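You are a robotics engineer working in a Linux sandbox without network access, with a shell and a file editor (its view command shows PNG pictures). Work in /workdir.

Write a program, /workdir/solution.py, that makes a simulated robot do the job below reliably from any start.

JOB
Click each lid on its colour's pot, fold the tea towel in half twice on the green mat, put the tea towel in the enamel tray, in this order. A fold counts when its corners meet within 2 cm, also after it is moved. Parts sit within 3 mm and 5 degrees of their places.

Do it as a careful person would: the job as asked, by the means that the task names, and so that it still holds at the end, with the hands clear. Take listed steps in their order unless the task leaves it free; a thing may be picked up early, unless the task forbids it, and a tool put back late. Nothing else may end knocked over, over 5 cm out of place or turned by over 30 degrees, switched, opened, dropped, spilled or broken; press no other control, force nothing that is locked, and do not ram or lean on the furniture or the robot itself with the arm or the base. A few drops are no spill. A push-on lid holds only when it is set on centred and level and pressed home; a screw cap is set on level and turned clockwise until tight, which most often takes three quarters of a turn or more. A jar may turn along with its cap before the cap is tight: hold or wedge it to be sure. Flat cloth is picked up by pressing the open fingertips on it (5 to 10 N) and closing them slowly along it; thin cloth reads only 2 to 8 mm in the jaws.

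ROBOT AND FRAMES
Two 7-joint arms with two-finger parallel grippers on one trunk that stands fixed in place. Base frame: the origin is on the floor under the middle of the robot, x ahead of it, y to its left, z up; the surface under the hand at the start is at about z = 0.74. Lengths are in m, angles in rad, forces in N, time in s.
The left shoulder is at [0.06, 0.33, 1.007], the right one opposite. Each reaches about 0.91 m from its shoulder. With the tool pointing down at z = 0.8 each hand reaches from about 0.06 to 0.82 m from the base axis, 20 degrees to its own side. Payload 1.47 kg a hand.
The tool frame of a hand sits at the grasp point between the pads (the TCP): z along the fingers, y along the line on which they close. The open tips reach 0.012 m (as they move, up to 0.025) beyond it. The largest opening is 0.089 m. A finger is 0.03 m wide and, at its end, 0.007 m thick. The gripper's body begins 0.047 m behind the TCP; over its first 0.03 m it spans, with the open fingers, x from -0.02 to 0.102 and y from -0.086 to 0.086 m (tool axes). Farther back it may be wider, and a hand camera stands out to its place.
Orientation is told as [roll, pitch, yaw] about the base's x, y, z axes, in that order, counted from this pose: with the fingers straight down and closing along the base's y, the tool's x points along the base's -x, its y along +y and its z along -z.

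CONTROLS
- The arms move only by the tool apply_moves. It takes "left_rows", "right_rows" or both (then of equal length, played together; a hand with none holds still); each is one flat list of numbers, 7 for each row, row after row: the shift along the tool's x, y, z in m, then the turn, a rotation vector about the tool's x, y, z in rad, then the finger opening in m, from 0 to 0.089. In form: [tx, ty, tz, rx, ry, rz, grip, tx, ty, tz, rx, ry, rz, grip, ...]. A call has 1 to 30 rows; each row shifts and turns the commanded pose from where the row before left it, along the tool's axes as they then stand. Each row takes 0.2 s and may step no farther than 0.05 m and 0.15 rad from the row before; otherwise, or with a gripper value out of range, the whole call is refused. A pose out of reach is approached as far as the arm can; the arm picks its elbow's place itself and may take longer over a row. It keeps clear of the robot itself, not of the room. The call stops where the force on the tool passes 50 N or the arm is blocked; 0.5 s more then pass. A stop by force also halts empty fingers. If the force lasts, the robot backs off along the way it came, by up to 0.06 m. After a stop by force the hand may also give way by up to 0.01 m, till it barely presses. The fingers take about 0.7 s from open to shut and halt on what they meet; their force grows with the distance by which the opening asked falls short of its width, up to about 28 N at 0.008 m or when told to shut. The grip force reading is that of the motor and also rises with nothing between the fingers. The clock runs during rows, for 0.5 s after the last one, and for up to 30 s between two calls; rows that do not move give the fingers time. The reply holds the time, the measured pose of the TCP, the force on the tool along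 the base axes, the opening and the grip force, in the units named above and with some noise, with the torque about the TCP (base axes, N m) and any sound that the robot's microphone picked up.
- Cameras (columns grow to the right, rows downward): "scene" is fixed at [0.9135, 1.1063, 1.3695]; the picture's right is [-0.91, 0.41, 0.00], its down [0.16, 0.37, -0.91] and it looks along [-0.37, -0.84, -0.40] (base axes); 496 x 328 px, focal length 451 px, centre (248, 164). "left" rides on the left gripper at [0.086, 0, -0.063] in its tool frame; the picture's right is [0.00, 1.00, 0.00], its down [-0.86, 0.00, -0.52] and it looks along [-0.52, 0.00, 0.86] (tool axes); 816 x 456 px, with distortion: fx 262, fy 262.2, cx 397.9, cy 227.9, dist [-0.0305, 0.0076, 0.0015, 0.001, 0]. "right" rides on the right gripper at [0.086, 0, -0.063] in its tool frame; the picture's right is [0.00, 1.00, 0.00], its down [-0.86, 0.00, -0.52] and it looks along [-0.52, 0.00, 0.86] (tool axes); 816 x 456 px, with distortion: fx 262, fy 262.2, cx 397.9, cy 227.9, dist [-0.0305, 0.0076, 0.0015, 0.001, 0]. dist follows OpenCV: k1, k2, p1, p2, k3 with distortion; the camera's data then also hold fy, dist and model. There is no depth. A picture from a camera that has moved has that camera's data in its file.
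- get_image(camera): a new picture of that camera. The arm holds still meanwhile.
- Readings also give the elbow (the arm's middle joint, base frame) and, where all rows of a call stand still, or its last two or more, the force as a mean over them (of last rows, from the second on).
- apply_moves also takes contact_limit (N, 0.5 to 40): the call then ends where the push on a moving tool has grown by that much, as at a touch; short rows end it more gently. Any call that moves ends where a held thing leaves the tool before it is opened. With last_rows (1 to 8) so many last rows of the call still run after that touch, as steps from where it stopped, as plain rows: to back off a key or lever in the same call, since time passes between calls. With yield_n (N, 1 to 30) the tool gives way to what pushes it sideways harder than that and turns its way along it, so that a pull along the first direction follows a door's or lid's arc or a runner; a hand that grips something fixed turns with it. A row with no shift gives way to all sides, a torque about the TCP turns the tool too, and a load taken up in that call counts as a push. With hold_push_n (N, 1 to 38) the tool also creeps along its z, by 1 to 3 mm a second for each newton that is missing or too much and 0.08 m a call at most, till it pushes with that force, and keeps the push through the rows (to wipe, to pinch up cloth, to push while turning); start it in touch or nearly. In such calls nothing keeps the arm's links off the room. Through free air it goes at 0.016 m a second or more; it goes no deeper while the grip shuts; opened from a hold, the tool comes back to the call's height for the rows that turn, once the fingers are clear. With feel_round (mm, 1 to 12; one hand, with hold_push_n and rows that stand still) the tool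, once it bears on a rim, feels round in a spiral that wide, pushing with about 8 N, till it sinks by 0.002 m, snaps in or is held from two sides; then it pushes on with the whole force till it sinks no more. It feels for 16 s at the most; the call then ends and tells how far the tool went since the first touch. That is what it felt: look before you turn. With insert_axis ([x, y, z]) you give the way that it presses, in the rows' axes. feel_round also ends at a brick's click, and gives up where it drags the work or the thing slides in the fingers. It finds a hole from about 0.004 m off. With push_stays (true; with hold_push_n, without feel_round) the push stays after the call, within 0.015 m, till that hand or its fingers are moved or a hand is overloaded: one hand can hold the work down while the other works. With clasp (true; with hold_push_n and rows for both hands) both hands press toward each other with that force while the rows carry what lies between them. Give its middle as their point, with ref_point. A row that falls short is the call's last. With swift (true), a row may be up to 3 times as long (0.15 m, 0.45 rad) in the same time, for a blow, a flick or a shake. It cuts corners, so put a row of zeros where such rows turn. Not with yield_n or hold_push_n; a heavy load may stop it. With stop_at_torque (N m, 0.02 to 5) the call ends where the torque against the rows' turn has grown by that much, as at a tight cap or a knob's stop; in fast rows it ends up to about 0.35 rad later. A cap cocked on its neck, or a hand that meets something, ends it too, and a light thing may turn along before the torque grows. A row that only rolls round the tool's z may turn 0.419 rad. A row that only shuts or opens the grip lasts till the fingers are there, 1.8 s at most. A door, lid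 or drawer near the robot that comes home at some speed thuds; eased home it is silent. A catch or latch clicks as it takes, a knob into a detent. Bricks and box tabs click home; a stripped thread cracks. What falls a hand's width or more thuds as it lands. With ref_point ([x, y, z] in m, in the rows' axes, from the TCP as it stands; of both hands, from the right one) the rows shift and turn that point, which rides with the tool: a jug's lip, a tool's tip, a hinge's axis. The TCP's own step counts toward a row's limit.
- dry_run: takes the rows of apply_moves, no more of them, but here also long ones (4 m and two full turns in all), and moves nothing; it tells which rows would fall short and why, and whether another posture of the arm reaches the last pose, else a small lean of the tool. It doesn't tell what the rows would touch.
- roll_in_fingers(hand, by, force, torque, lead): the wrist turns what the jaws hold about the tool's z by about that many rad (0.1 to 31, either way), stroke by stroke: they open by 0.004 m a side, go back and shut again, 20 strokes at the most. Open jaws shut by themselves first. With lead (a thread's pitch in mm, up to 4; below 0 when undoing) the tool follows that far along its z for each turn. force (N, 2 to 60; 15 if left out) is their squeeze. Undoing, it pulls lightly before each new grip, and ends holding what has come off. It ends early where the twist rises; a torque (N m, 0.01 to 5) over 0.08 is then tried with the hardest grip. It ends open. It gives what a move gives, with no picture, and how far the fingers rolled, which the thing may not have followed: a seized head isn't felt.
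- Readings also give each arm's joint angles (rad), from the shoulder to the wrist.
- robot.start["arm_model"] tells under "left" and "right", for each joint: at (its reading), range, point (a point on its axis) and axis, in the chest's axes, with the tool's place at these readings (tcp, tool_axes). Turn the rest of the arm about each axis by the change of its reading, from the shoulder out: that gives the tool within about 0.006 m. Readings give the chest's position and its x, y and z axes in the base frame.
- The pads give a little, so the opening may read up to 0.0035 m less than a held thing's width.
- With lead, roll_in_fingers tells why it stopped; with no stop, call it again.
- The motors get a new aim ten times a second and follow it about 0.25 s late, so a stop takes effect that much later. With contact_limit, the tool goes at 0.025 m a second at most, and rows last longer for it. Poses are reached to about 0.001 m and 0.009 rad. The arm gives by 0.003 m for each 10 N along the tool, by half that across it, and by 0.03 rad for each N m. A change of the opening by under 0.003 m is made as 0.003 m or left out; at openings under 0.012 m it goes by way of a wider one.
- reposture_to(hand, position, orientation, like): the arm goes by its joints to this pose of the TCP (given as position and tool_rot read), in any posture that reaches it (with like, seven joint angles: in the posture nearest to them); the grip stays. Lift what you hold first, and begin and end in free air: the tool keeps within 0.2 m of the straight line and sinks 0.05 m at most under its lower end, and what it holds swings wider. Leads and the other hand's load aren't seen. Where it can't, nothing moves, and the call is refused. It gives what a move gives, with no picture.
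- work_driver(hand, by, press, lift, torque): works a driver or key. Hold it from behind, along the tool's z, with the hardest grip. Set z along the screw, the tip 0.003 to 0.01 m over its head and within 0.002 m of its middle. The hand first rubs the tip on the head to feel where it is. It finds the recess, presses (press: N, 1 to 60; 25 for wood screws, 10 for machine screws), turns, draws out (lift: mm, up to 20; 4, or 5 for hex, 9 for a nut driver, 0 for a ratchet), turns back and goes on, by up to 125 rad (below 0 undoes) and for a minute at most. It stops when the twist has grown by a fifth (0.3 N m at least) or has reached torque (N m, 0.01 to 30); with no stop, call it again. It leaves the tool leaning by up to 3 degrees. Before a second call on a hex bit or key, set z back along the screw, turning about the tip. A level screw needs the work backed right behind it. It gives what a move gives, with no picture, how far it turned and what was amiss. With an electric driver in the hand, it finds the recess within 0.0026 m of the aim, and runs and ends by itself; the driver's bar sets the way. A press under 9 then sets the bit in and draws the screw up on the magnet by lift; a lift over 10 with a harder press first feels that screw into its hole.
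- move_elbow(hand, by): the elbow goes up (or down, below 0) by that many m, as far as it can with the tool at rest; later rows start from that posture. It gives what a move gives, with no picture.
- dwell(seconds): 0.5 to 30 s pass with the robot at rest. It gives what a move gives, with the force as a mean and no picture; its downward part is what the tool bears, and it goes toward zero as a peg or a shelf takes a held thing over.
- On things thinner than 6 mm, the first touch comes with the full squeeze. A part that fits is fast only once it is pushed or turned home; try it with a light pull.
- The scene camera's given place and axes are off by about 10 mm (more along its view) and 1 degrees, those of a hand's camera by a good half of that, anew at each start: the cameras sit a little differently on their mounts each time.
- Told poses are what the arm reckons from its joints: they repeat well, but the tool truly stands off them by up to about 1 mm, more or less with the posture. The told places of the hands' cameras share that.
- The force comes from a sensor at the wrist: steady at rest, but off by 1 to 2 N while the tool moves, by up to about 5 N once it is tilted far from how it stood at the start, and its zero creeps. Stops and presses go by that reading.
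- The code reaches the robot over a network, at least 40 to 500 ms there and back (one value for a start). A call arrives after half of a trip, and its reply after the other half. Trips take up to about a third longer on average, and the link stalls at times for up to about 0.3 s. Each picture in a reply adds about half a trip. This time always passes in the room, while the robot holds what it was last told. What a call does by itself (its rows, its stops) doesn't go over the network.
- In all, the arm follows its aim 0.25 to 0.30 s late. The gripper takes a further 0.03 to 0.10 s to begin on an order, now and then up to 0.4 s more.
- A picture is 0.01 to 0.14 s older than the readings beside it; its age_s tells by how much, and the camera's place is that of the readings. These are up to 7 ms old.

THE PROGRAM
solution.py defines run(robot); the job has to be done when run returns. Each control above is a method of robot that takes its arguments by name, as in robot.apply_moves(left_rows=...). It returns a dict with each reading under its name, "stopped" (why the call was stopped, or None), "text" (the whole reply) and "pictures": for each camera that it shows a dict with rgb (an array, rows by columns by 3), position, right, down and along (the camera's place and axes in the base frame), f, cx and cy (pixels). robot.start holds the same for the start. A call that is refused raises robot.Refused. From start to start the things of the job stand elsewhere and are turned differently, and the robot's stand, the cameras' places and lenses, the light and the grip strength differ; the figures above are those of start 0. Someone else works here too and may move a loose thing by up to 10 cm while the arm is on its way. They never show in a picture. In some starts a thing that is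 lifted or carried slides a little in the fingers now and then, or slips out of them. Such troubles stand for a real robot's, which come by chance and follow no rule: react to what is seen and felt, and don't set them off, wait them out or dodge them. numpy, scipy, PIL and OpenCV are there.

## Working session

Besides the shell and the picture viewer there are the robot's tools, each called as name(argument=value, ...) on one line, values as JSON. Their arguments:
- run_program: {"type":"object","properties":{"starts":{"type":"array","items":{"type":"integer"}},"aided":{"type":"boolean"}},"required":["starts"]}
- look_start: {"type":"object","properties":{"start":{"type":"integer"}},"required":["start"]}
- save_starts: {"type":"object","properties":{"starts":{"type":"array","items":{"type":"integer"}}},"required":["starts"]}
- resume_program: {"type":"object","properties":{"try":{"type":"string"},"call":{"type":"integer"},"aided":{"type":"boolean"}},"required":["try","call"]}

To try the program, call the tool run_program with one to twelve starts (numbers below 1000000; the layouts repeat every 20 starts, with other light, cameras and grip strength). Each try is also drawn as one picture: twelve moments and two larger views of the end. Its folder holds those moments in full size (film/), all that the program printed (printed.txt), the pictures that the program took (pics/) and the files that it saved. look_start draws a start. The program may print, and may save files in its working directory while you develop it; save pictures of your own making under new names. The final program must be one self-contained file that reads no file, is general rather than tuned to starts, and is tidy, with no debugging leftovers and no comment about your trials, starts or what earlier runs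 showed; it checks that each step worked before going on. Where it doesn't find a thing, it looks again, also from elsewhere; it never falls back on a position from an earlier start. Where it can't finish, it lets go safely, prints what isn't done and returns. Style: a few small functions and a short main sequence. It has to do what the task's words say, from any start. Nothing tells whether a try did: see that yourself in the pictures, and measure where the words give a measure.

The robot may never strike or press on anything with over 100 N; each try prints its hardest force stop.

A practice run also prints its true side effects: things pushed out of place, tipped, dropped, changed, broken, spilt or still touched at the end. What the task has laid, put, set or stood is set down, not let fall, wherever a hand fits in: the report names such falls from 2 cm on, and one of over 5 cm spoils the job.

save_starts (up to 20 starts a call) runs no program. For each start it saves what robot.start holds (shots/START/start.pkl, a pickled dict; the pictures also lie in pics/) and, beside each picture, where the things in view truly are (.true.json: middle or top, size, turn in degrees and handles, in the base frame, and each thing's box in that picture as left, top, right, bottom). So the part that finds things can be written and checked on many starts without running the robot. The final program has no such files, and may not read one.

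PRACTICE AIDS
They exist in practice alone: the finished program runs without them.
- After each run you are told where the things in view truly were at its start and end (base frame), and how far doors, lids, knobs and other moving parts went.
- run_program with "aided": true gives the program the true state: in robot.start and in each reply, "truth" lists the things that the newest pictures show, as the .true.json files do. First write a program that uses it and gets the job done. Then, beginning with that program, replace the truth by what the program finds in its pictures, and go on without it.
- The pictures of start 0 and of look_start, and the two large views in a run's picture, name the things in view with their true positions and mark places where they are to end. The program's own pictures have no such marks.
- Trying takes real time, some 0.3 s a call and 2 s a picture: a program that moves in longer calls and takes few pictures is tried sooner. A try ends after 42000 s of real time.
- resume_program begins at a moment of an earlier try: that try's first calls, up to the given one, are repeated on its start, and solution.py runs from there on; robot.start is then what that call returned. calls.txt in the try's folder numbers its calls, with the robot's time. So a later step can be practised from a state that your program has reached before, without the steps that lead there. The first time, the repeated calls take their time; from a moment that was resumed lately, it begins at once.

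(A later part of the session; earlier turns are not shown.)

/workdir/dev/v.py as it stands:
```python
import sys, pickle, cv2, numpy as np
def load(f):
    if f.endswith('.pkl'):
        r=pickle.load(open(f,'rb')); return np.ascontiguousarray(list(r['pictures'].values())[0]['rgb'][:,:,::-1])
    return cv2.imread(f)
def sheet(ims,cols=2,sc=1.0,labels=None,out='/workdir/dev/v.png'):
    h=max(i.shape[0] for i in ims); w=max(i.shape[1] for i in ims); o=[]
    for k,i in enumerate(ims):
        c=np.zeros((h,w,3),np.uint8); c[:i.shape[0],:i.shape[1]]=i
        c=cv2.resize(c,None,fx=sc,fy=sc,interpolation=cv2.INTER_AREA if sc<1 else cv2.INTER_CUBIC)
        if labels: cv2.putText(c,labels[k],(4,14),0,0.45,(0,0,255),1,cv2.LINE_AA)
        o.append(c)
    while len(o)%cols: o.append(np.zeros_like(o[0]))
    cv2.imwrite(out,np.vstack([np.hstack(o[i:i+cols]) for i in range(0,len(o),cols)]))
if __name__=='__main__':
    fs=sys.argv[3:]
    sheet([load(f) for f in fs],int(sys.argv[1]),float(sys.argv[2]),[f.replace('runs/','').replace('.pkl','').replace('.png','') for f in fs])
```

```bash
cd /workdir && python3 dev/t_pair.py 6 0.75 runs/016_start0 runs/016_start1 && cp dev/v.png dev/v1.png && python3 dev/t_pair.py 6 0.75 runs/016_start14 runs/016_start7 && cp dev/v.png dev/v2.png; cut -c1-260 runs/016_start0/log.txt | sed -n 1,140p
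```

```text
  #1 t=2.5 real 8 l [0.3954, 0.33, 1.0993] [0.0, 0.2, -3.14] F[-0.1, -0.5, -0.3] gap 0.0888 0.1 r [0.4414, -0.2197, 1.148] [0.0, 0.35, 3.14] F[-0.2, -0.1, -0.1] gap 0.0888 0.1  
  #2 shot001_left [[0.412, -0.306, 0.741], [0.424, -0.482, 0.745], [0.39, -0.353, 0.796], [0.312, -0.227, 0.741]] open 0.25 d [127, 142, 176, 158, 75, 278]
  #3 shot002_right [[0.412, -0.306, 0.741], [0.424, -0.482, 0.745], [0.39, -0.353, 0.796], [0.312, -0.227, 0.741]] open 0.25 d [127, 142, 176, 158, 75, 278]
> calibrate ((left, View), (right, View), (left, View), (right, View))
< calibrate None
mat [ 0.0027 -0.0015 -0.0011 -0.0068  0.0181 -0.0076  0.0014 -0.0013 -0.0036
  0.0031  0.0006 -0.002   0.5011 -0.2201]
  #4 t=5.3 real 6 l [0.3206, 0.1687, 0.9495] [-0.0, -0.0, 1.56] F[-0.3, -0.1, 0.1] gap 0.0888 0.1 r [0.4011, -0.3302, 1.1216] [0.0, 0.35, -1.57] F[-0.2, -0.5, 0.2] gap 0.0888 0.0  
  #5 shot003_left [[0.412, -0.306, 0.741], [0.424, -0.482, 0.745], [0.39, -0.353, 0.796], [0.312, -0.227, 0.741]] open 0.25 d [127, 142, 176, 158, 75, 278]
  #6 shot004_right [[0.412, -0.306, 0.741], [0.424, -0.482, 0.745], [0.39, -0.353, 0.796], [0.312, -0.227, 0.741]] open 0.25 d [127, 142, 176, 158, 75, 278]
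  #7 t=8.7 real 8 l [0.321, 0.3509, 0.9498] [-0.0, -0.01, -1.56] F[-0.2, 0.1, -0.2] gap 0.0888 0.1 r [0.4019, -0.2603, 1.0515] [0.0, 0.35, 1.57] F[0.1, -0.1, 0.2] gap 0.0888 0.2  
  #8 shot005_left [[0.412, -0.306, 0.741], [0.424, -0.482, 0.745], [0.39, -0.353, 0.796], [0.312, -0.227, 0.741]] open 0.25 d [127, 142, 176, 158, 75, 278]
  #9 shot006_right [[0.412, -0.306, 0.741], [0.424, -0.482, 0.745], [0.39, -0.353, 0.796], [0.312, -0.227, 0.741]] open 0.25 d [127, 142, 176, 158, 75, 278]
  #10 t=11.4 real 6 l [0.4106, 0.0589, 1.1005] [-0.0, 0.35, 3.14] F[0.0, 0.2, 0.2] gap 0.0888 0.1 r [0.3917, -0.3403, 1.1004] [-0.0, 0.35, -3.14] F[-0.3, -0.2, -0.1] gap 0.0888 0.2  
  #11 shot007_left [[0.412, -0.306, 0.741], [0.424, -0.482, 0.745], [0.39, -0.353, 0.796], [0.312, -0.227, 0.741]] open 0.25 d [127, 142, 176, 158, 75, 278]
  #12 shot008_right [[0.412, -0.306, 0.741], [0.424, -0.482, 0.745], [0.39, -0.353, 0.796], [0.312, -0.227, 0.741]] open 0.25 d [127, 142, 176, 158, 75, 278]
> calibrate ((left, View), (right, View), (left, View), (right, View), (left, View), (right, View), (left, View), (right, View))
< calibrate None
mat [ 2.800e-03 -1.400e-03 -1.100e-03 -6.400e-03  1.740e-02 -7.100e-03
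  1.900e-03 -1.600e-03 -4.000e-03  2.100e-03 -1.000e-04 -1.000e-03
  5.008e-01 -2.199e-01]
> spread False
  #13 t=14.8 real 8 l [0.4017, 0.2792, 1.0194] [0.0, 0.0, 3.14] F[-0.2, 0.0, 0.1] gap 0.0888 0.1 r [0.4007, -0.2198, 1.1517] [0.0, 0.35, 3.14] F[0.1, -0.2, 0.0] gap 0.0888 0.0  
  #14 shot009_right [[0.412, -0.306, 0.741], [0.424, -0.482, 0.745], [0.39, -0.353, 0.796], [0.312, -0.227, 0.741]] open 0.25 d [127, 142, 176, 158, 75, 278]
> lies_flat <(419, 2)>
< lies_flat False
> best_pair (([0.2752, -0.3823], [0.5915, 0.8063], 0.1910, 0.0030, [0.9362, -0.3514]), ([0.3903, -0.4938], [0.2481, 0.9687], 0.5754, 0.1070, [-0.652, 0.7582]), ([0.4238, -0.4823], [-0.839, 0.5441], 0.7070, 0.5598, [-0.1281, 0.9918]), ([0.4435, -0.4161], [-0.65
< best_pair None
> drag_out [0.4045, -0.4697], [-0.839, 0.5441]
  #15 t=16.9 real 6 r [0.4052, -0.4698, 0.8498] [-0.0, 0.0, -2.14] F[0.5, 0.1, -0.1] gap 0.0449 0.1  
  #16 t=18.3 real 9 r [0.4047, -0.4708, 0.7702] [0.0, -0.0, -2.15] F[0.1, -0.2, 0.4] gap 0.0451 0.0  
  #17 t=22.0 real 53 r [0.4062, -0.4705, 0.7671] [0.0, 0.0, -2.14] F[-1.8, -0.2, 7.7] gap 0.0024 28.4 {'hold_push_n': 7} 
  #18 t=26.1 real 50 r [0.4542, 0.0071, 1.3043] [-0.22, 0.26, 3.12] F[-0.1, -0.2, 0.0] gap 0.0024 27.5  
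  #19 t=30.9 real 46 r [0.3798, -0.4886, 0.7738] [0.0, -0.0, 3.14] F[0.0, 0.1, 0.0] gap 0.0024 27.8  
  #20 t=33.2 real 16 r [0.3783, -0.489, 0.7737] [-0.0, 0.0, 3.14] F[0.1, -0.1, -0.1] gap 0.0283 0.2  
  #21 t=34.5 real 7 r [0.3787, -0.4887, 0.8045] [-0.0, 0.0, 3.14] F[0.1, 0.0, -0.2] gap 0.0283 0.0  
< drag_out None
  #22 t=37.1 real 5 l [0.401, 0.2804, 1.0203] [0.0, 0.0, 3.14] F[-0.1, 0.0, -0.1] gap 0.0888 0.1 r [0.4017, -0.2203, 1.1501] [0.0, 0.35, 3.14] F[-0.1, -0.2, -0.1] gap 0.0888 0.0  
  #23 shot010_right [[0.572, -0.132, 0.748], [0.379, -0.516, 0.75], [0.405, -0.274, 0.745], [0.302, -0.013, 0.749]] open 0.55 d [295, 243, 429, 280, 219, 508]
> lies_flat <(639, 2)>
< lies_flat False
> best_pair (([0.3773, -0.5193], [-0.0938, 0.9956], 0.9651, 0.0306, [0.575, 0.8182]), ([0.5721, -0.13], [-0.9149, -0.4038], 0.9349, 0.8987, [-0.3857, -0.9226]), ([0.3015, -0.0103], [0.4267, -0.9044], 0.9264, 0.9015, [-0.3018, -0.9534]))
< best_pair {left: ([0.5721, -0.13], [-0.9149, -0.4038], 0.9349, 0.8987, [-0.3857, -0.9226]), right: ([0.3773, -0.5193], [-0.0938, 0.9956], 0.9651, 0.0306, [0.575, 0.8182])}
  #24 t=40.0 real 5 l [0.5504, -0.1397, 0.8497] [-0.0, 0.0, 1.98] F[0.0, 0.0, -0.1] gap 0.0451 0.2 r [0.3752, -0.495, 0.8503] [0.0, -0.0, -3.05] F[-0.4, -0.1, -0.2] gap 0.0456 0.0  
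  #25 t=42.2 real 8 l [0.551, -0.1384, 0.7713] [-0.0, 0.0, 1.98] F[-0.2, 0.1, 0.0] gap 0.0451 0.2 r [0.3752, -0.4971, 0.7704] [0.0, -0.0, -3.05] F[0.0, -0.2, 0.2] gap 0.0456 0.1  
  #26 t=46.7 real 39 l [0.5504, -0.1426, 0.7657] [-0.0, 0.01, 1.98] F[-1.8, -1.7, 7.3] gap 0.0019 24.8 r [0.3769, -0.4959, 0.7672] [-0.0, 0.01, -3.05] F[0.3, 2.0, 6.5] gap 0.0024 27.9 {'hold_push_n': 7} 
> lay_out 0.2830, 0.0100
  #27 t=49.3 real 23 l [0.4016, -0.0182, 1.1077] [0.0, -0.01, 2.44] F[0.1, -0.3, -0.8] gap 0.0019 24.5 r [0.3994, -0.4008, 1.1093] [-0.0, -0.0, -2.59] F[0.1, -0.3, -0.5] gap 0.0024 27.6  
  #28 t=51.0 real 16 r [0.3999, -0.4155, 1.1093] [-0.0, -0.0, -2.59] F[-0.1, 1.4, -0.4] gap 0.0024 27.6 {'contact_limit': 2} stopped in row 5 (right hand): the force on the tool changed by as much as was asked; the commanded pose now lies on the row's line, as
  #29 t=55.0 real 56 l [0.6636, -0.0174, 0.7734] [-0.0, -0.0, 2.44] F[-0.1, -0.2, -0.2] gap 0.0019 24.1 r [0.6626, -0.404, 0.7742] [0.0, 0.0, -2.59] F[-0.1, 0.1, 0.5] gap 0.0024 27.7  
  #30 t=57.3 real 27 l [0.6637, -0.0161, 0.7724] [-0.0, -0.0, 2.44] F[0.0, -0.1, -0.1] gap 0.0281 0.0 r [0.6623, -0.4042, 0.7746] [0.0, 0.0, -2.6] F[0.1, -0.2, -0.1] gap 0.0283 0.1  
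  #31 t=58.7 real 14 l [0.6881, -0.0165, 0.8026] [-0.0, -0.0, 2.44] F[0.0, -0.3, 0.1] gap 0.0281 0.0 r [0.6875, -0.4037, 0.8048] [0.0, 0.0, -2.6] F[-0.3, -0.3, 0.0] gap 0.0283 0.0  
< lay_out True
  #32 t=60.5 real 7 l [0.6857, -0.0149, 0.8752] [-0.0, 0.0, 2.44] F[-0.1, 0.1, 0.1] gap 0.0888 0.1 r [0.6873, -0.4039, 0.8999] [0.0, -0.0, -2.59] F[0.4, -0.3, 0.0] gap 0.0888 0.1   left hand out of reach, approached as far as the arm can: row 1 (row 1: the arm
  #33 shot011_right [[0.682, -0.008, 0.758], [0.694, -0.415, 0.77], [0.435, -0.308, 0.745], [0.378, -0.024, 0.747]] open 0.86 d [304, 281, 407, 289, 388, 503]
> lies_flat <(650, 2)>
< lies_flat False
> best_pair (([0.3614, -0.3279], [0.7881, -0.6156], 1.0000, 0.0716, [0.5158, -0.8567]), ([0.4426, -0.3966], [0.2422, 0.9702], 0.7912, 0.0231, [0.9781, 0.2083]), ([0.6511, -0.4238], [0.4836, 0.8753], 0.5863, 0.0331, [0.9766, 0.215]), ([0.6634, -0.1151], [-0.538
< best_pair {left: ([0.3822, -0.0772], [0.6768, -0.7361], 1.0000, 0.0000, [0.0002, -1.0]), right: ([0.6511, -0.4238], [0.4836, 0.8753], 0.5863, 0.0331, [0.9766, 0.215])}
  #34 t=63.9 real 10 l [0.4, -0.0937, 0.8513] [-0.0, 0.0, -2.4] F[0.0, -0.1, 0.0] gap 0.0449 0.0 r [0.6637, -0.4029, 0.8499] [-0.01, -0.0, 2.64] F[0.1, -0.2, 0.0] gap 0.0449 0.1  
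  #35 t=66.0 real 13 l [0.3955, -0.0945, 0.77] [0.0, -0.0, -2.4] F[0.1, -0.2, 0.0] gap 0.0449 0.1 r [0.6618, -0.4038, 0.7702] [0.0, 0.0, 2.64] F[0.0, -0.2, -0.1] gap 0.0449 0.1  
  #36 t=71.6 real 61 l [0.3968, -0.096, 0.7661] [0.01, 0.0, -2.4] F[-0.1, 0.2, 7.6] gap 0.0024 28.3 r [0.6641, -0.4027, 0.7663] [-0.0, 0.01, 2.64] F[-0.4, 1.3, 6.1] gap 0.0019 24.6 {'hold_push_n': 7} 
> lay_out 0.2830, 0.0100
  #37 t=74.3 real 42 l [0.4009, -0.0131, 1.1075] [-0.01, -0.01, -3.12] F[0.0, -0.9, -1.1] gap 0.0024 27.9 r [0.4003, -0.4079, 1.1101] [0.01, -0.0, 1.92] F[-0.2, 0.1, -0.4] gap 0.0019 24.5  
  #38 t=77.0 real 52 r [0.401, -0.4445, 1.1103] [0.01, -0.0, 1.92] F[0.2, 2.0, -0.1] gap 0.0019 24.7 {'contact_limit': 2} stopped in row 10 (right hand): the force on the tool changed by as much as was asked; the commanded pose now lies on the row's line, as f
  #39 t=81.1 real 64 l [0.6242, 0.0008, 0.7748] [0.0, 0.0, -3.11] F[0.2, -1.7, 0.4] gap 0.0024 28.3 r [0.6228, -0.4216, 0.7744] [-0.0, 0.0, 1.92] F[-0.2, 1.2, 0.4] gap 0.0019 24.5  
  #40 t=82.6 real 24 l [0.6232, 0.0017, 0.7738] [0.0, 0.0, -3.11] F[-0.1, -0.1, -0.1] gap 0.0276 0.1 r [0.6229, -0.4219, 0.7737] [0.0, 0.0, 1.92] F[0.1, 0.0, -0.2] gap 0.0281 0.1  
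  #41 t=84.1 real 18 l [0.6484, 0.0018, 0.8036] [0.0, 0.0, -3.11] F[0.2, -0.2, 0.2] gap 0.0276 0.1 r [0.6485, -0.4225, 0.8043] [0.0, 0.0, 1.92] F[-0.2, -0.2, -0.1] gap 0.0281 0.0  
< lay_out True
  #42 t=86.2 real 15 l [0.4011, 0.2802, 1.0216] [-0.0, 0.0, 3.14] F[-0.3, 0.3, 0.0] gap 0.0888 0.1 r [0.3994, -0.2181, 1.1519] [0.0, 0.35, -3.14] F[-0.4, -0.3, -0.1] gap 0.0883 0.1  
  #43 shot012_right [[0.443, -0.107, 0.741], [0.673, -0.447, 0.743], [0.413, -0.272, 0.741], [0.626, 0.014, 0.748]] open 0.56 d [219, 313, 410, 356, 167, 463]
> lies_flat <(646, 2)>
< lies_flat False
> best_pair (([0.4148, -0.2719], [0.9872, 0.1592], 0.8246, 0.9417, [0.5657, 0.8246]), ([0.6729, -0.4452], [-0.4876, 0.8731], 0.8758, 0.5786, [0.1701, 0.9854]), ([0.6671, 0.0412], [-0.3131, -0.9497], 0.9338, 0.0000, [-0.8745, -0.4851]), ([0.4448, -0.1081], [0.9
< best_pair {left: ([0.6671, 0.0412], [-0.3131, -0.9497], 0.9338, 0.0000, [-0.8745, -0.4851]), right: ([0.4148, -0.2719], [0.9872, 0.1592], 0.8246, 0.9417, [0.5657, 0.8246])}
  #44 t=89.0 real 8 l [0.6599, 0.0182, 0.8494] [0.0, -0.0, 2.83] F[0.0, -0.1, 0.1] gap 0.0456 0.0 r [0.4375, -0.2688, 0.8491] [0.0, 0.0, 1.73] F[-0.2, -0.4, 0.2] gap 0.0451 0.1  
  #45 t=91.1 real 13 l [0.6595, 0.0197, 0.77] [-0.0, 0.0, 2.82] F[-0.1, -0.1, 0.1] gap 0.0456 0.0 r [0.437, -0.2683, 0.7703] [0.0, -0.0, 1.73] F[0.1, -0.3, -0.1] gap 0.0451 0.1  
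  #46 t=99.7 real 114 l [0.6602, 0.0149, 0.7684] [0.0, 0.0, 2.81] F[-1.7, -2.9, 7.2] gap 0.0067 4.5 r [0.4395, -0.2683, 0.7662] [-0.0, -0.01, 1.73] F[1.3, 1.0, 5.4] gap 0.0000 22.4 {'hold_push_n': 7} 
  #47 t=102.2 real 42 l [0.6603, 0.0141, 0.7692] [0.01, 0.0, 2.81] F[-0.2, 0.0, 0.2] gap 0.0281 0.1  
  #48 t=103.5 real 21 l [0.6592, 0.0195, 0.7925] [-0.0, 0.0, 2.81] F[-0.1, -0.2, 0.0] gap 0.0281 0.1  
  #49 t=105.6 real 25 r [0.4402, -0.2685, 0.7671] [-0.01, -0.0, 1.73] F[0.4, -0.2, 2.4] gap 0.0276 0.0  
  #50 t=106.9 real 14 r [0.4379, -0.269, 0.7923] [0.0, -0.0, 1.73] F[-0.1, -0.5, -0.4] gap 0.0276 0.1  
  #51 t=108.7 real 6 l [0.4003, 0.278, 1.0213] [0.0, 0.0, -3.14] F[-0.1, -0.3, -0.5] gap 0.0888 0.1 r [0.4011, -0.2211, 1.1507] [0.0, 0.35, -3.14] F[0.2, -0.3, 0.0] gap 0.0888 0.0  
  #52 shot013_right [[0.448, -0.097, 0.741], [0.669, -0.435, 0.743], [0.405, -0.272, 0.741], [0.628, 0.021, 0.745]] open 0.57 d [215, 310, 403, 368, 180, 457]
> lies_flat <(637, 2)>
< lies_flat False
> best_pair (([0.4088, -0.2719], [0.981, 0.1938], 0.8341, 0.8100, [0.5891, 0.808]), ([0.6695, -0.4328], [-0.5064, 0.8623], 0.8435, 0.4498, [0.1241, 0.9923]), ([0.6723, 0.0402], [-0.4234, -0.9059], 0.8531, 0.0000, [-0.9527, -0.3038]), ([0.4509, -0.0954], [0.977
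< best_pair {left: ([0.6723, 0.0402], [-0.4234, -0.9059], 0.8531, 0.0000, [-0.9527, -0.3038]), right: ([0.4088, -0.2719], [0.981, 0.1938], 0.8341, 0.8100, [0.5891, 0.808])}
  #53 t=111.0 real 7 l [0.6614, 0.0202, 0.847] [-0.0, -0.01, 2.71] F[-0.2, 0.1, 0.2] gap 0.0451 0.1 r [0.4316, -0.2667, 0.8517] [0.0, 0.0, 1.77] F[-0.1, -0.3, 0.1] gap 0.0449 0.1  
  #54 t=112.6 real 10 l [0.6626, 0.0197, 0.7697] [-0.0, -0.0, 2.7] F[-0.1, -0.3, 0.0] gap 0.0451 0.1 r [0.4309, -0.2674, 0.7694] [0.0, 0.0, 1.77] F[-0.2, -0.5, 0.3] gap 0.0449 0.0  
  #55 t=116.1 real 49 l [0.6634, 0.0162, 0.7678] [0.01, 0.01, 2.7] F[-2.7, -2.8, 8.3] gap 0.0060 17.0 r [0.4331, -0.2667, 0.7661] [-0.01, -0.0, 1.76] F[0.9, 0.8, 5.7] gap 0.0000 20.4 {'hold_push_n': 7} 
  #56 t=118.6 real 25 l [0.663, 0.0152, 0.769] [0.01, 0.01, 2.7] F[-0.1, -0.1, 0.3] gap 0.0283 0.0  
  #57 t=120.0 real 10 l [0.663, 0.0194, 0.7921] [0.0, 0.0, 2.7] F[-0.3, -0.1, 0.2] gap 0.0283 0.1  
  #58 t=121.9 real 16 r [0.4336, -0.2667, 0.767] [-0.01, -0.0, 1.76] F[-1.0, -0.5, 2.2] gap 0.0276 0.1  
  #59 t=123.3 real 10 r [0.4307, -0.2676, 0.7927] [-0.0, 0.0, 1.76] F[-0.1, -0.4, -0.3] gap 0.0276 0.1  
  #60 t=126.0 real 8 l [0.4011, 0.2808, 1.0203] [-0.0, 0.0, 3.14] F[0.2, -0.2, 0.5] gap 0.0888 0.1 r [0.4027, -0.2199, 1.1505] [0.0, 0.35, -3.14] F[-0.4, -0.4, 0.1] gap 0.0888 0.1  
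  #61 shot014_right [[0.453, -0.088, 0.741], [0.669, -0.429, 0.742], [0.423, -0.266, 0.741], [0.632, 0.031, 0.745]] open 0.56 d [214, 295, 403, 363, 180, 461]
> lies_flat <(632, 2)>
< lies_flat False
> best_pair (([0.4241, -0.2639], [0.9727, 0.2319], 0.8543, 0.9243, [0.5113, 0.8594]), ([0.669, -0.4271], [-0.4814, 0.8765], 0.8759, 0.5878, [0.171, 0.9853]), ([0.6773, 0.0505], [-0.4058, -0.914], 0.9249, 0.0000, [-0.9235, -0.3837]), ([0.4548, -0.089], [0.9875,
< best_pair {left: ([0.6773, 0.0505], [-0.4058, -0.914], 0.9249, 0.0000, [-0.9235, -0.3837]), right: ([0.4241, -0.2639], [0.9727, 0.2319], 0.8543, 0.9243, [0.5113, 0.8594])}
  #62 t=128.4 real 6 l [0.6688, 0.0286, 0.8507] [0.0, 0.0, 2.72] F[-0.1, -0.1, 0.4] gap 0.0451 0.0 r [0.4463, -0.2587, 0.8502] [-0.0, -0.0, 1.81] F[-0.2, -0.6, 0.0] gap 0.0456 0.0  
  #63 t=129.9 real 8 l [0.6676, 0.0312, 0.7702] [-0.0, -0.0, 2.73] F[0.1, 0.0, 0.1] gap 0.0451 0.0 r [0.4462, -0.2593, 0.7701] [0.0, -0.0, 1.81] F[0.1, -0.3, 0.0] gap 0.0456 0.1  
  #64 t=138.2 real 122 l [0.667, 0.0258, 0.7682] [0.01, -0.0, 2.72] F[-2.6, -3.6, 7.0] gap 0.0072 8.2 r [0.4497, -0.2577, 0.7664] [-0.0, 0.0, 1.81] F[1.9, 1.4, 8.1] gap 0.0019 28.0 {'hold_push_n': 7} 
> lay_out 0.2830, 0.0100
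  #65 t=141.2 real 48 l [0.3988, -0.0357, 1.1056] [-0.02, 0.0, -2.9] F[0.5, -0.8, -0.2] gap 0.0036 28.1 r [0.398, -0.3819, 1.1087] [0.01, -0.0, 2.46] F[-0.1, 0.4, -0.7] gap 0.0016 27.9  
  #66 t=142.6 real 19 r [0.3981, -0.3897, 1.109] [0.01, -0.0, 2.46] F[0.0, 1.5, -0.4] gap 0.0016 28.2 {'contact_limit': 2} stopped in row 3 (right hand): the force on the tool changed by as much as was asked; the commanded pose now lies on the row's line, as f
  #67 t=146.4 real 54 l [0.6637, -0.0391, 0.7744] [-0.0, 0.0, -2.91] F[0.0, 0.0, 2.2] gap 0.0036 28.2 r [0.6636, -0.3814, 0.7746] [0.0, 0.0, 2.46] F[0.2, -0.4, 0.6] gap 0.0016 28.2  
  #68 t=148.0 real 21 l [0.663, -0.0387, 0.7737] [-0.0, 0.0, -2.91] F[0.2, 0.1, 0.2] gap 0.0276 0.1 r [0.6633, -0.3816, 0.7742] [0.0, 0.0, 2.46] F[0.0, 0.0, 0.2] gap 0.0276 0.0  
  #69 t=149.3 real 14 l [0.6836, -0.0382, 0.7997] [0.0, 0.0, -2.91] F[0.2, 0.0, 0.3] gap 0.0276 0.1 r [0.6882, -0.3821, 0.8043] [0.0, 0.0, 2.46] F[-0.1, -0.4, -0.5] gap 0.0276 0.0   left hand out of reach, approached as far as the arm can: row 3 (row 3: the ar
< lay_out True
  #70 t=150.8 real 5 l [0.6826, -0.0374, 0.8216] [0.0, 0.0, -2.91] F[0.3, 0.0, 0.2] gap 0.0888 0.1 r [0.6884, -0.382, 0.8997] [-0.0, 0.0, 2.46] F[-0.3, -0.5, 0.0] gap 0.0883 0.1   left hand out of reach, approached as far as the arm can: row 1 (row 1: the arm 
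  #71 shot015_right [[0.449, 0.03, 0.741], [0.438, -0.387, 0.741], [0.665, -0.404, 0.741], [0.634, -0.05, 0.748]] open 0.77 d [201, 227, 417, 355, 484, 389]
> lies_flat <(958, 2)>
< lies_flat False
> best_pair (([0.4937, -0.4133], [-0.1503, 0.9886], 0.0057, 0.0004, [0.9882, 0.1532]), ([0.6784, -0.3954], [-0.695, 0.719], 0.6667, 0.0151, [0.0402, 0.9992]), ([0.6861, -0.1514], [-0.9972, -0.0751], 0.0249, 0.0003, [0.0118, 0.9999]), ([0.6502, 0.0274], [0.0326
< best_pair {left: ([0.4526, 0.03], [0.5505, -0.8348], 0.6883, 0.8770, [-0.2421, -0.9703]), right: ([0.2588, -0.3669], [0.9608, -0.2773], 0.7452, 0.0007, [0.7339, -0.6793])}
  #72 t=153.8 real 9 l [0.4642, 0.0125, 0.85] [0.01, 0.0, -2.56] F[0.0, 0.8, 0.2] gap 0.0449 0.1 r [0.2811, -0.373, 0.85] [-0.01, -0.0, 1.29] F[-0.3, -0.7, 0.2] gap 0.0449 0.1  
  #73 t=155.3 real 7 l [0.4661, 0.0093, 0.77] [-0.0, -0.0, -2.56] F[0.1, 0.1, 0.4] gap 0.0449 0.0 r [0.2798, -0.3736, 0.77] [0.01, 0.01, 1.29] F[-0.4, -0.5, 0.1] gap 0.0449 0.0  
  #74 t=159.7 real 47 l [0.4671, 0.0084, 0.7659] [0.0, -0.0, -2.56] F[-0.2, -0.5, 6.6] gap 0.0024 27.6 r [0.2812, -0.3735, 0.7642] [0.01, 0.0, 1.29] F[-1.0, 1.3, 10.8] gap 0.0000 19.3 {'hold_push_n': 7} 
  #75 t=161.7 real 21 l [0.4672, 0.0085, 0.7662] [0.0, -0.0, -2.56] F[0.3, -0.2, 2.0] gap 0.0281 0.1  
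  #76 t=163.0 real 11 l [0.4656, 0.0098, 0.7916] [-0.0, -0.01, -2.56] F[0.2, 0.2, 0.4] gap 0.0283 0.2  
  #77 t=165.0 real 6 r [0.2814, -0.374, 0.7647] [0.01, 0.0, 1.29] F[-1.2, -0.8, 3.7] gap 0.0281 0.0  
  #78 t=166.3 real 4 r [0.2793, -0.3733, 0.7915] [0.01, 0.0, 1.29] F[-0.1, -0.6, -0.1] gap 0.0281 0.0  
  #79 t=168.3 real 5 l [0.3979, 0.2789, 1.0208] [0.0, 0.01, -3.14] F[-0.2, 0.1, 0.2] gap 0.0888 0.2 r [0.4026, -0.2187, 1.1505] [0.01, 0.34, -3.13] F[-0.4, -1.0, 0.0] gap 0.0888 0.1  
  #80 shot016_right [[0.442, 0.036, 0.741], [0.429, -0.374, 0.741], [0.658, -0.392, 0.744], [0.623, -0.032, 0.749]] open 0.78 d [193, 229, 410, 361, 479, 393]
> lies_flat <(673, 2)>
< lies_flat False
> best_pair (([0.4321, -0.3888], [0.4463, 0.8949], 0.3023, 0.0461, [-0.4899, 0.8718]), ([0.6734, -0.3926], [-0.5403, 0.8415], 0.9435, 0.0912, [-0.0327, 0.9995]), ([0.6841, -0.1466], [-0.9988, -0.0498], 0.2324, 0.0003, [-0.0328, 0.9995]), ([0.6803, -0.0067], [-
< best_pair {left: ([0.4425, 0.0331], [0.6931, -0.7208], 0.4161, 0.2127, [-0.2571, -0.9664]), right: ([0.6734, -0.3926], [-0.5403, 0.8415], 0.9435, 0.0912, [-0.0327, 0.9995])}
  #81 t=171.1 real 4 l [0.4594, 0.0191, 0.8488] [-0.0, 0.0, -2.38] F[0.1, -0.2, 0.3] gap 0.0449 0.1 r [0.6613, -0.3723, 0.8533] [-0.0, 0.0, -2.58] F[-0.1, -0.8, 0.1] gap 0.0451 0.2  
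  #82 t=173.3 real 8 l [0.4591, 0.0155, 0.7684] [-0.0, 0.0, -2.38] F[0.4, -0.1, 0.2] gap 0.0449 0.0 r [0.661, -0.375, 0.7681] [-0.0, 0.0, -2.57] F[0.1, -0.4, 0.1] gap 0.0451 0.2  
  #83 t=178.1 real 36 l [0.4607, 0.0139, 0.766] [0.01, 0.0, -2.38] F[-0.1, -0.2, 7.9] gap 0.0024 28.2 r [0.6618, -0.3743, 0.7673] [0.0, 0.0, -2.57] F[-0.8, -0.4, 7.5] gap 0.0056 27.9 {'hold_push_n': 7} 
> lay_out 0.2830, 0.0100
  #84 t=181.6 real 30 l [0.4011, 0.0033, 1.1078] [-0.0, -0.01, -2.85] F[0.3, -0.7, 0.2] gap 0.0024 27.9 r [0.399, -0.4229, 1.1088] [0.0, 0.0, -3.04] F[-0.4, -0.2, -0.1] gap 0.0043 28.1  
  #85 t=184.2 real 26 r [0.3985, -0.4579, 1.1085] [-0.0, 0.0, -3.04] F[-0.3, 1.5, 0.0] gap 0.0043 27.9 {'contact_limit': 2} stopped in row 9 (right hand): the force on the tool changed by as much as was asked; the commanded pose now lies on the row's line, as 
  #86 t=188.1 real 41 l [0.6228, 0.0155, 0.7736] [0.0, -0.0, -2.86] F[0.0, -1.8, 0.6] gap 0.0024 27.4 r [0.6225, -0.4361, 0.7733] [0.0, 0.0, -3.04] F[-0.3, 0.7, -0.2] gap 0.0043 28.0  
  #87 t=190.4 real 16 l [0.6231, 0.0162, 0.7745] [-0.0, 0.0, -2.86] F[0.2, -0.2, 0.3] gap 0.0283 0.0 r [0.6226, -0.4369, 0.7735] [0.0, 0.0, -3.05] F[-0.4, -0.7, -0.2] gap 0.0283 0.0  
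  #88 t=191.7 real 10 l [0.6476, 0.0164, 0.8043] [-0.0, 0.0, -2.86] F[0.2, -0.3, 0.3] gap 0.0283 0.1 r [0.6478, -0.4369, 0.8036] [0.0, 0.0, -3.05] F[-0.2, -0.5, -0.1] gap 0.0283 0.0  
< lay_out True
```

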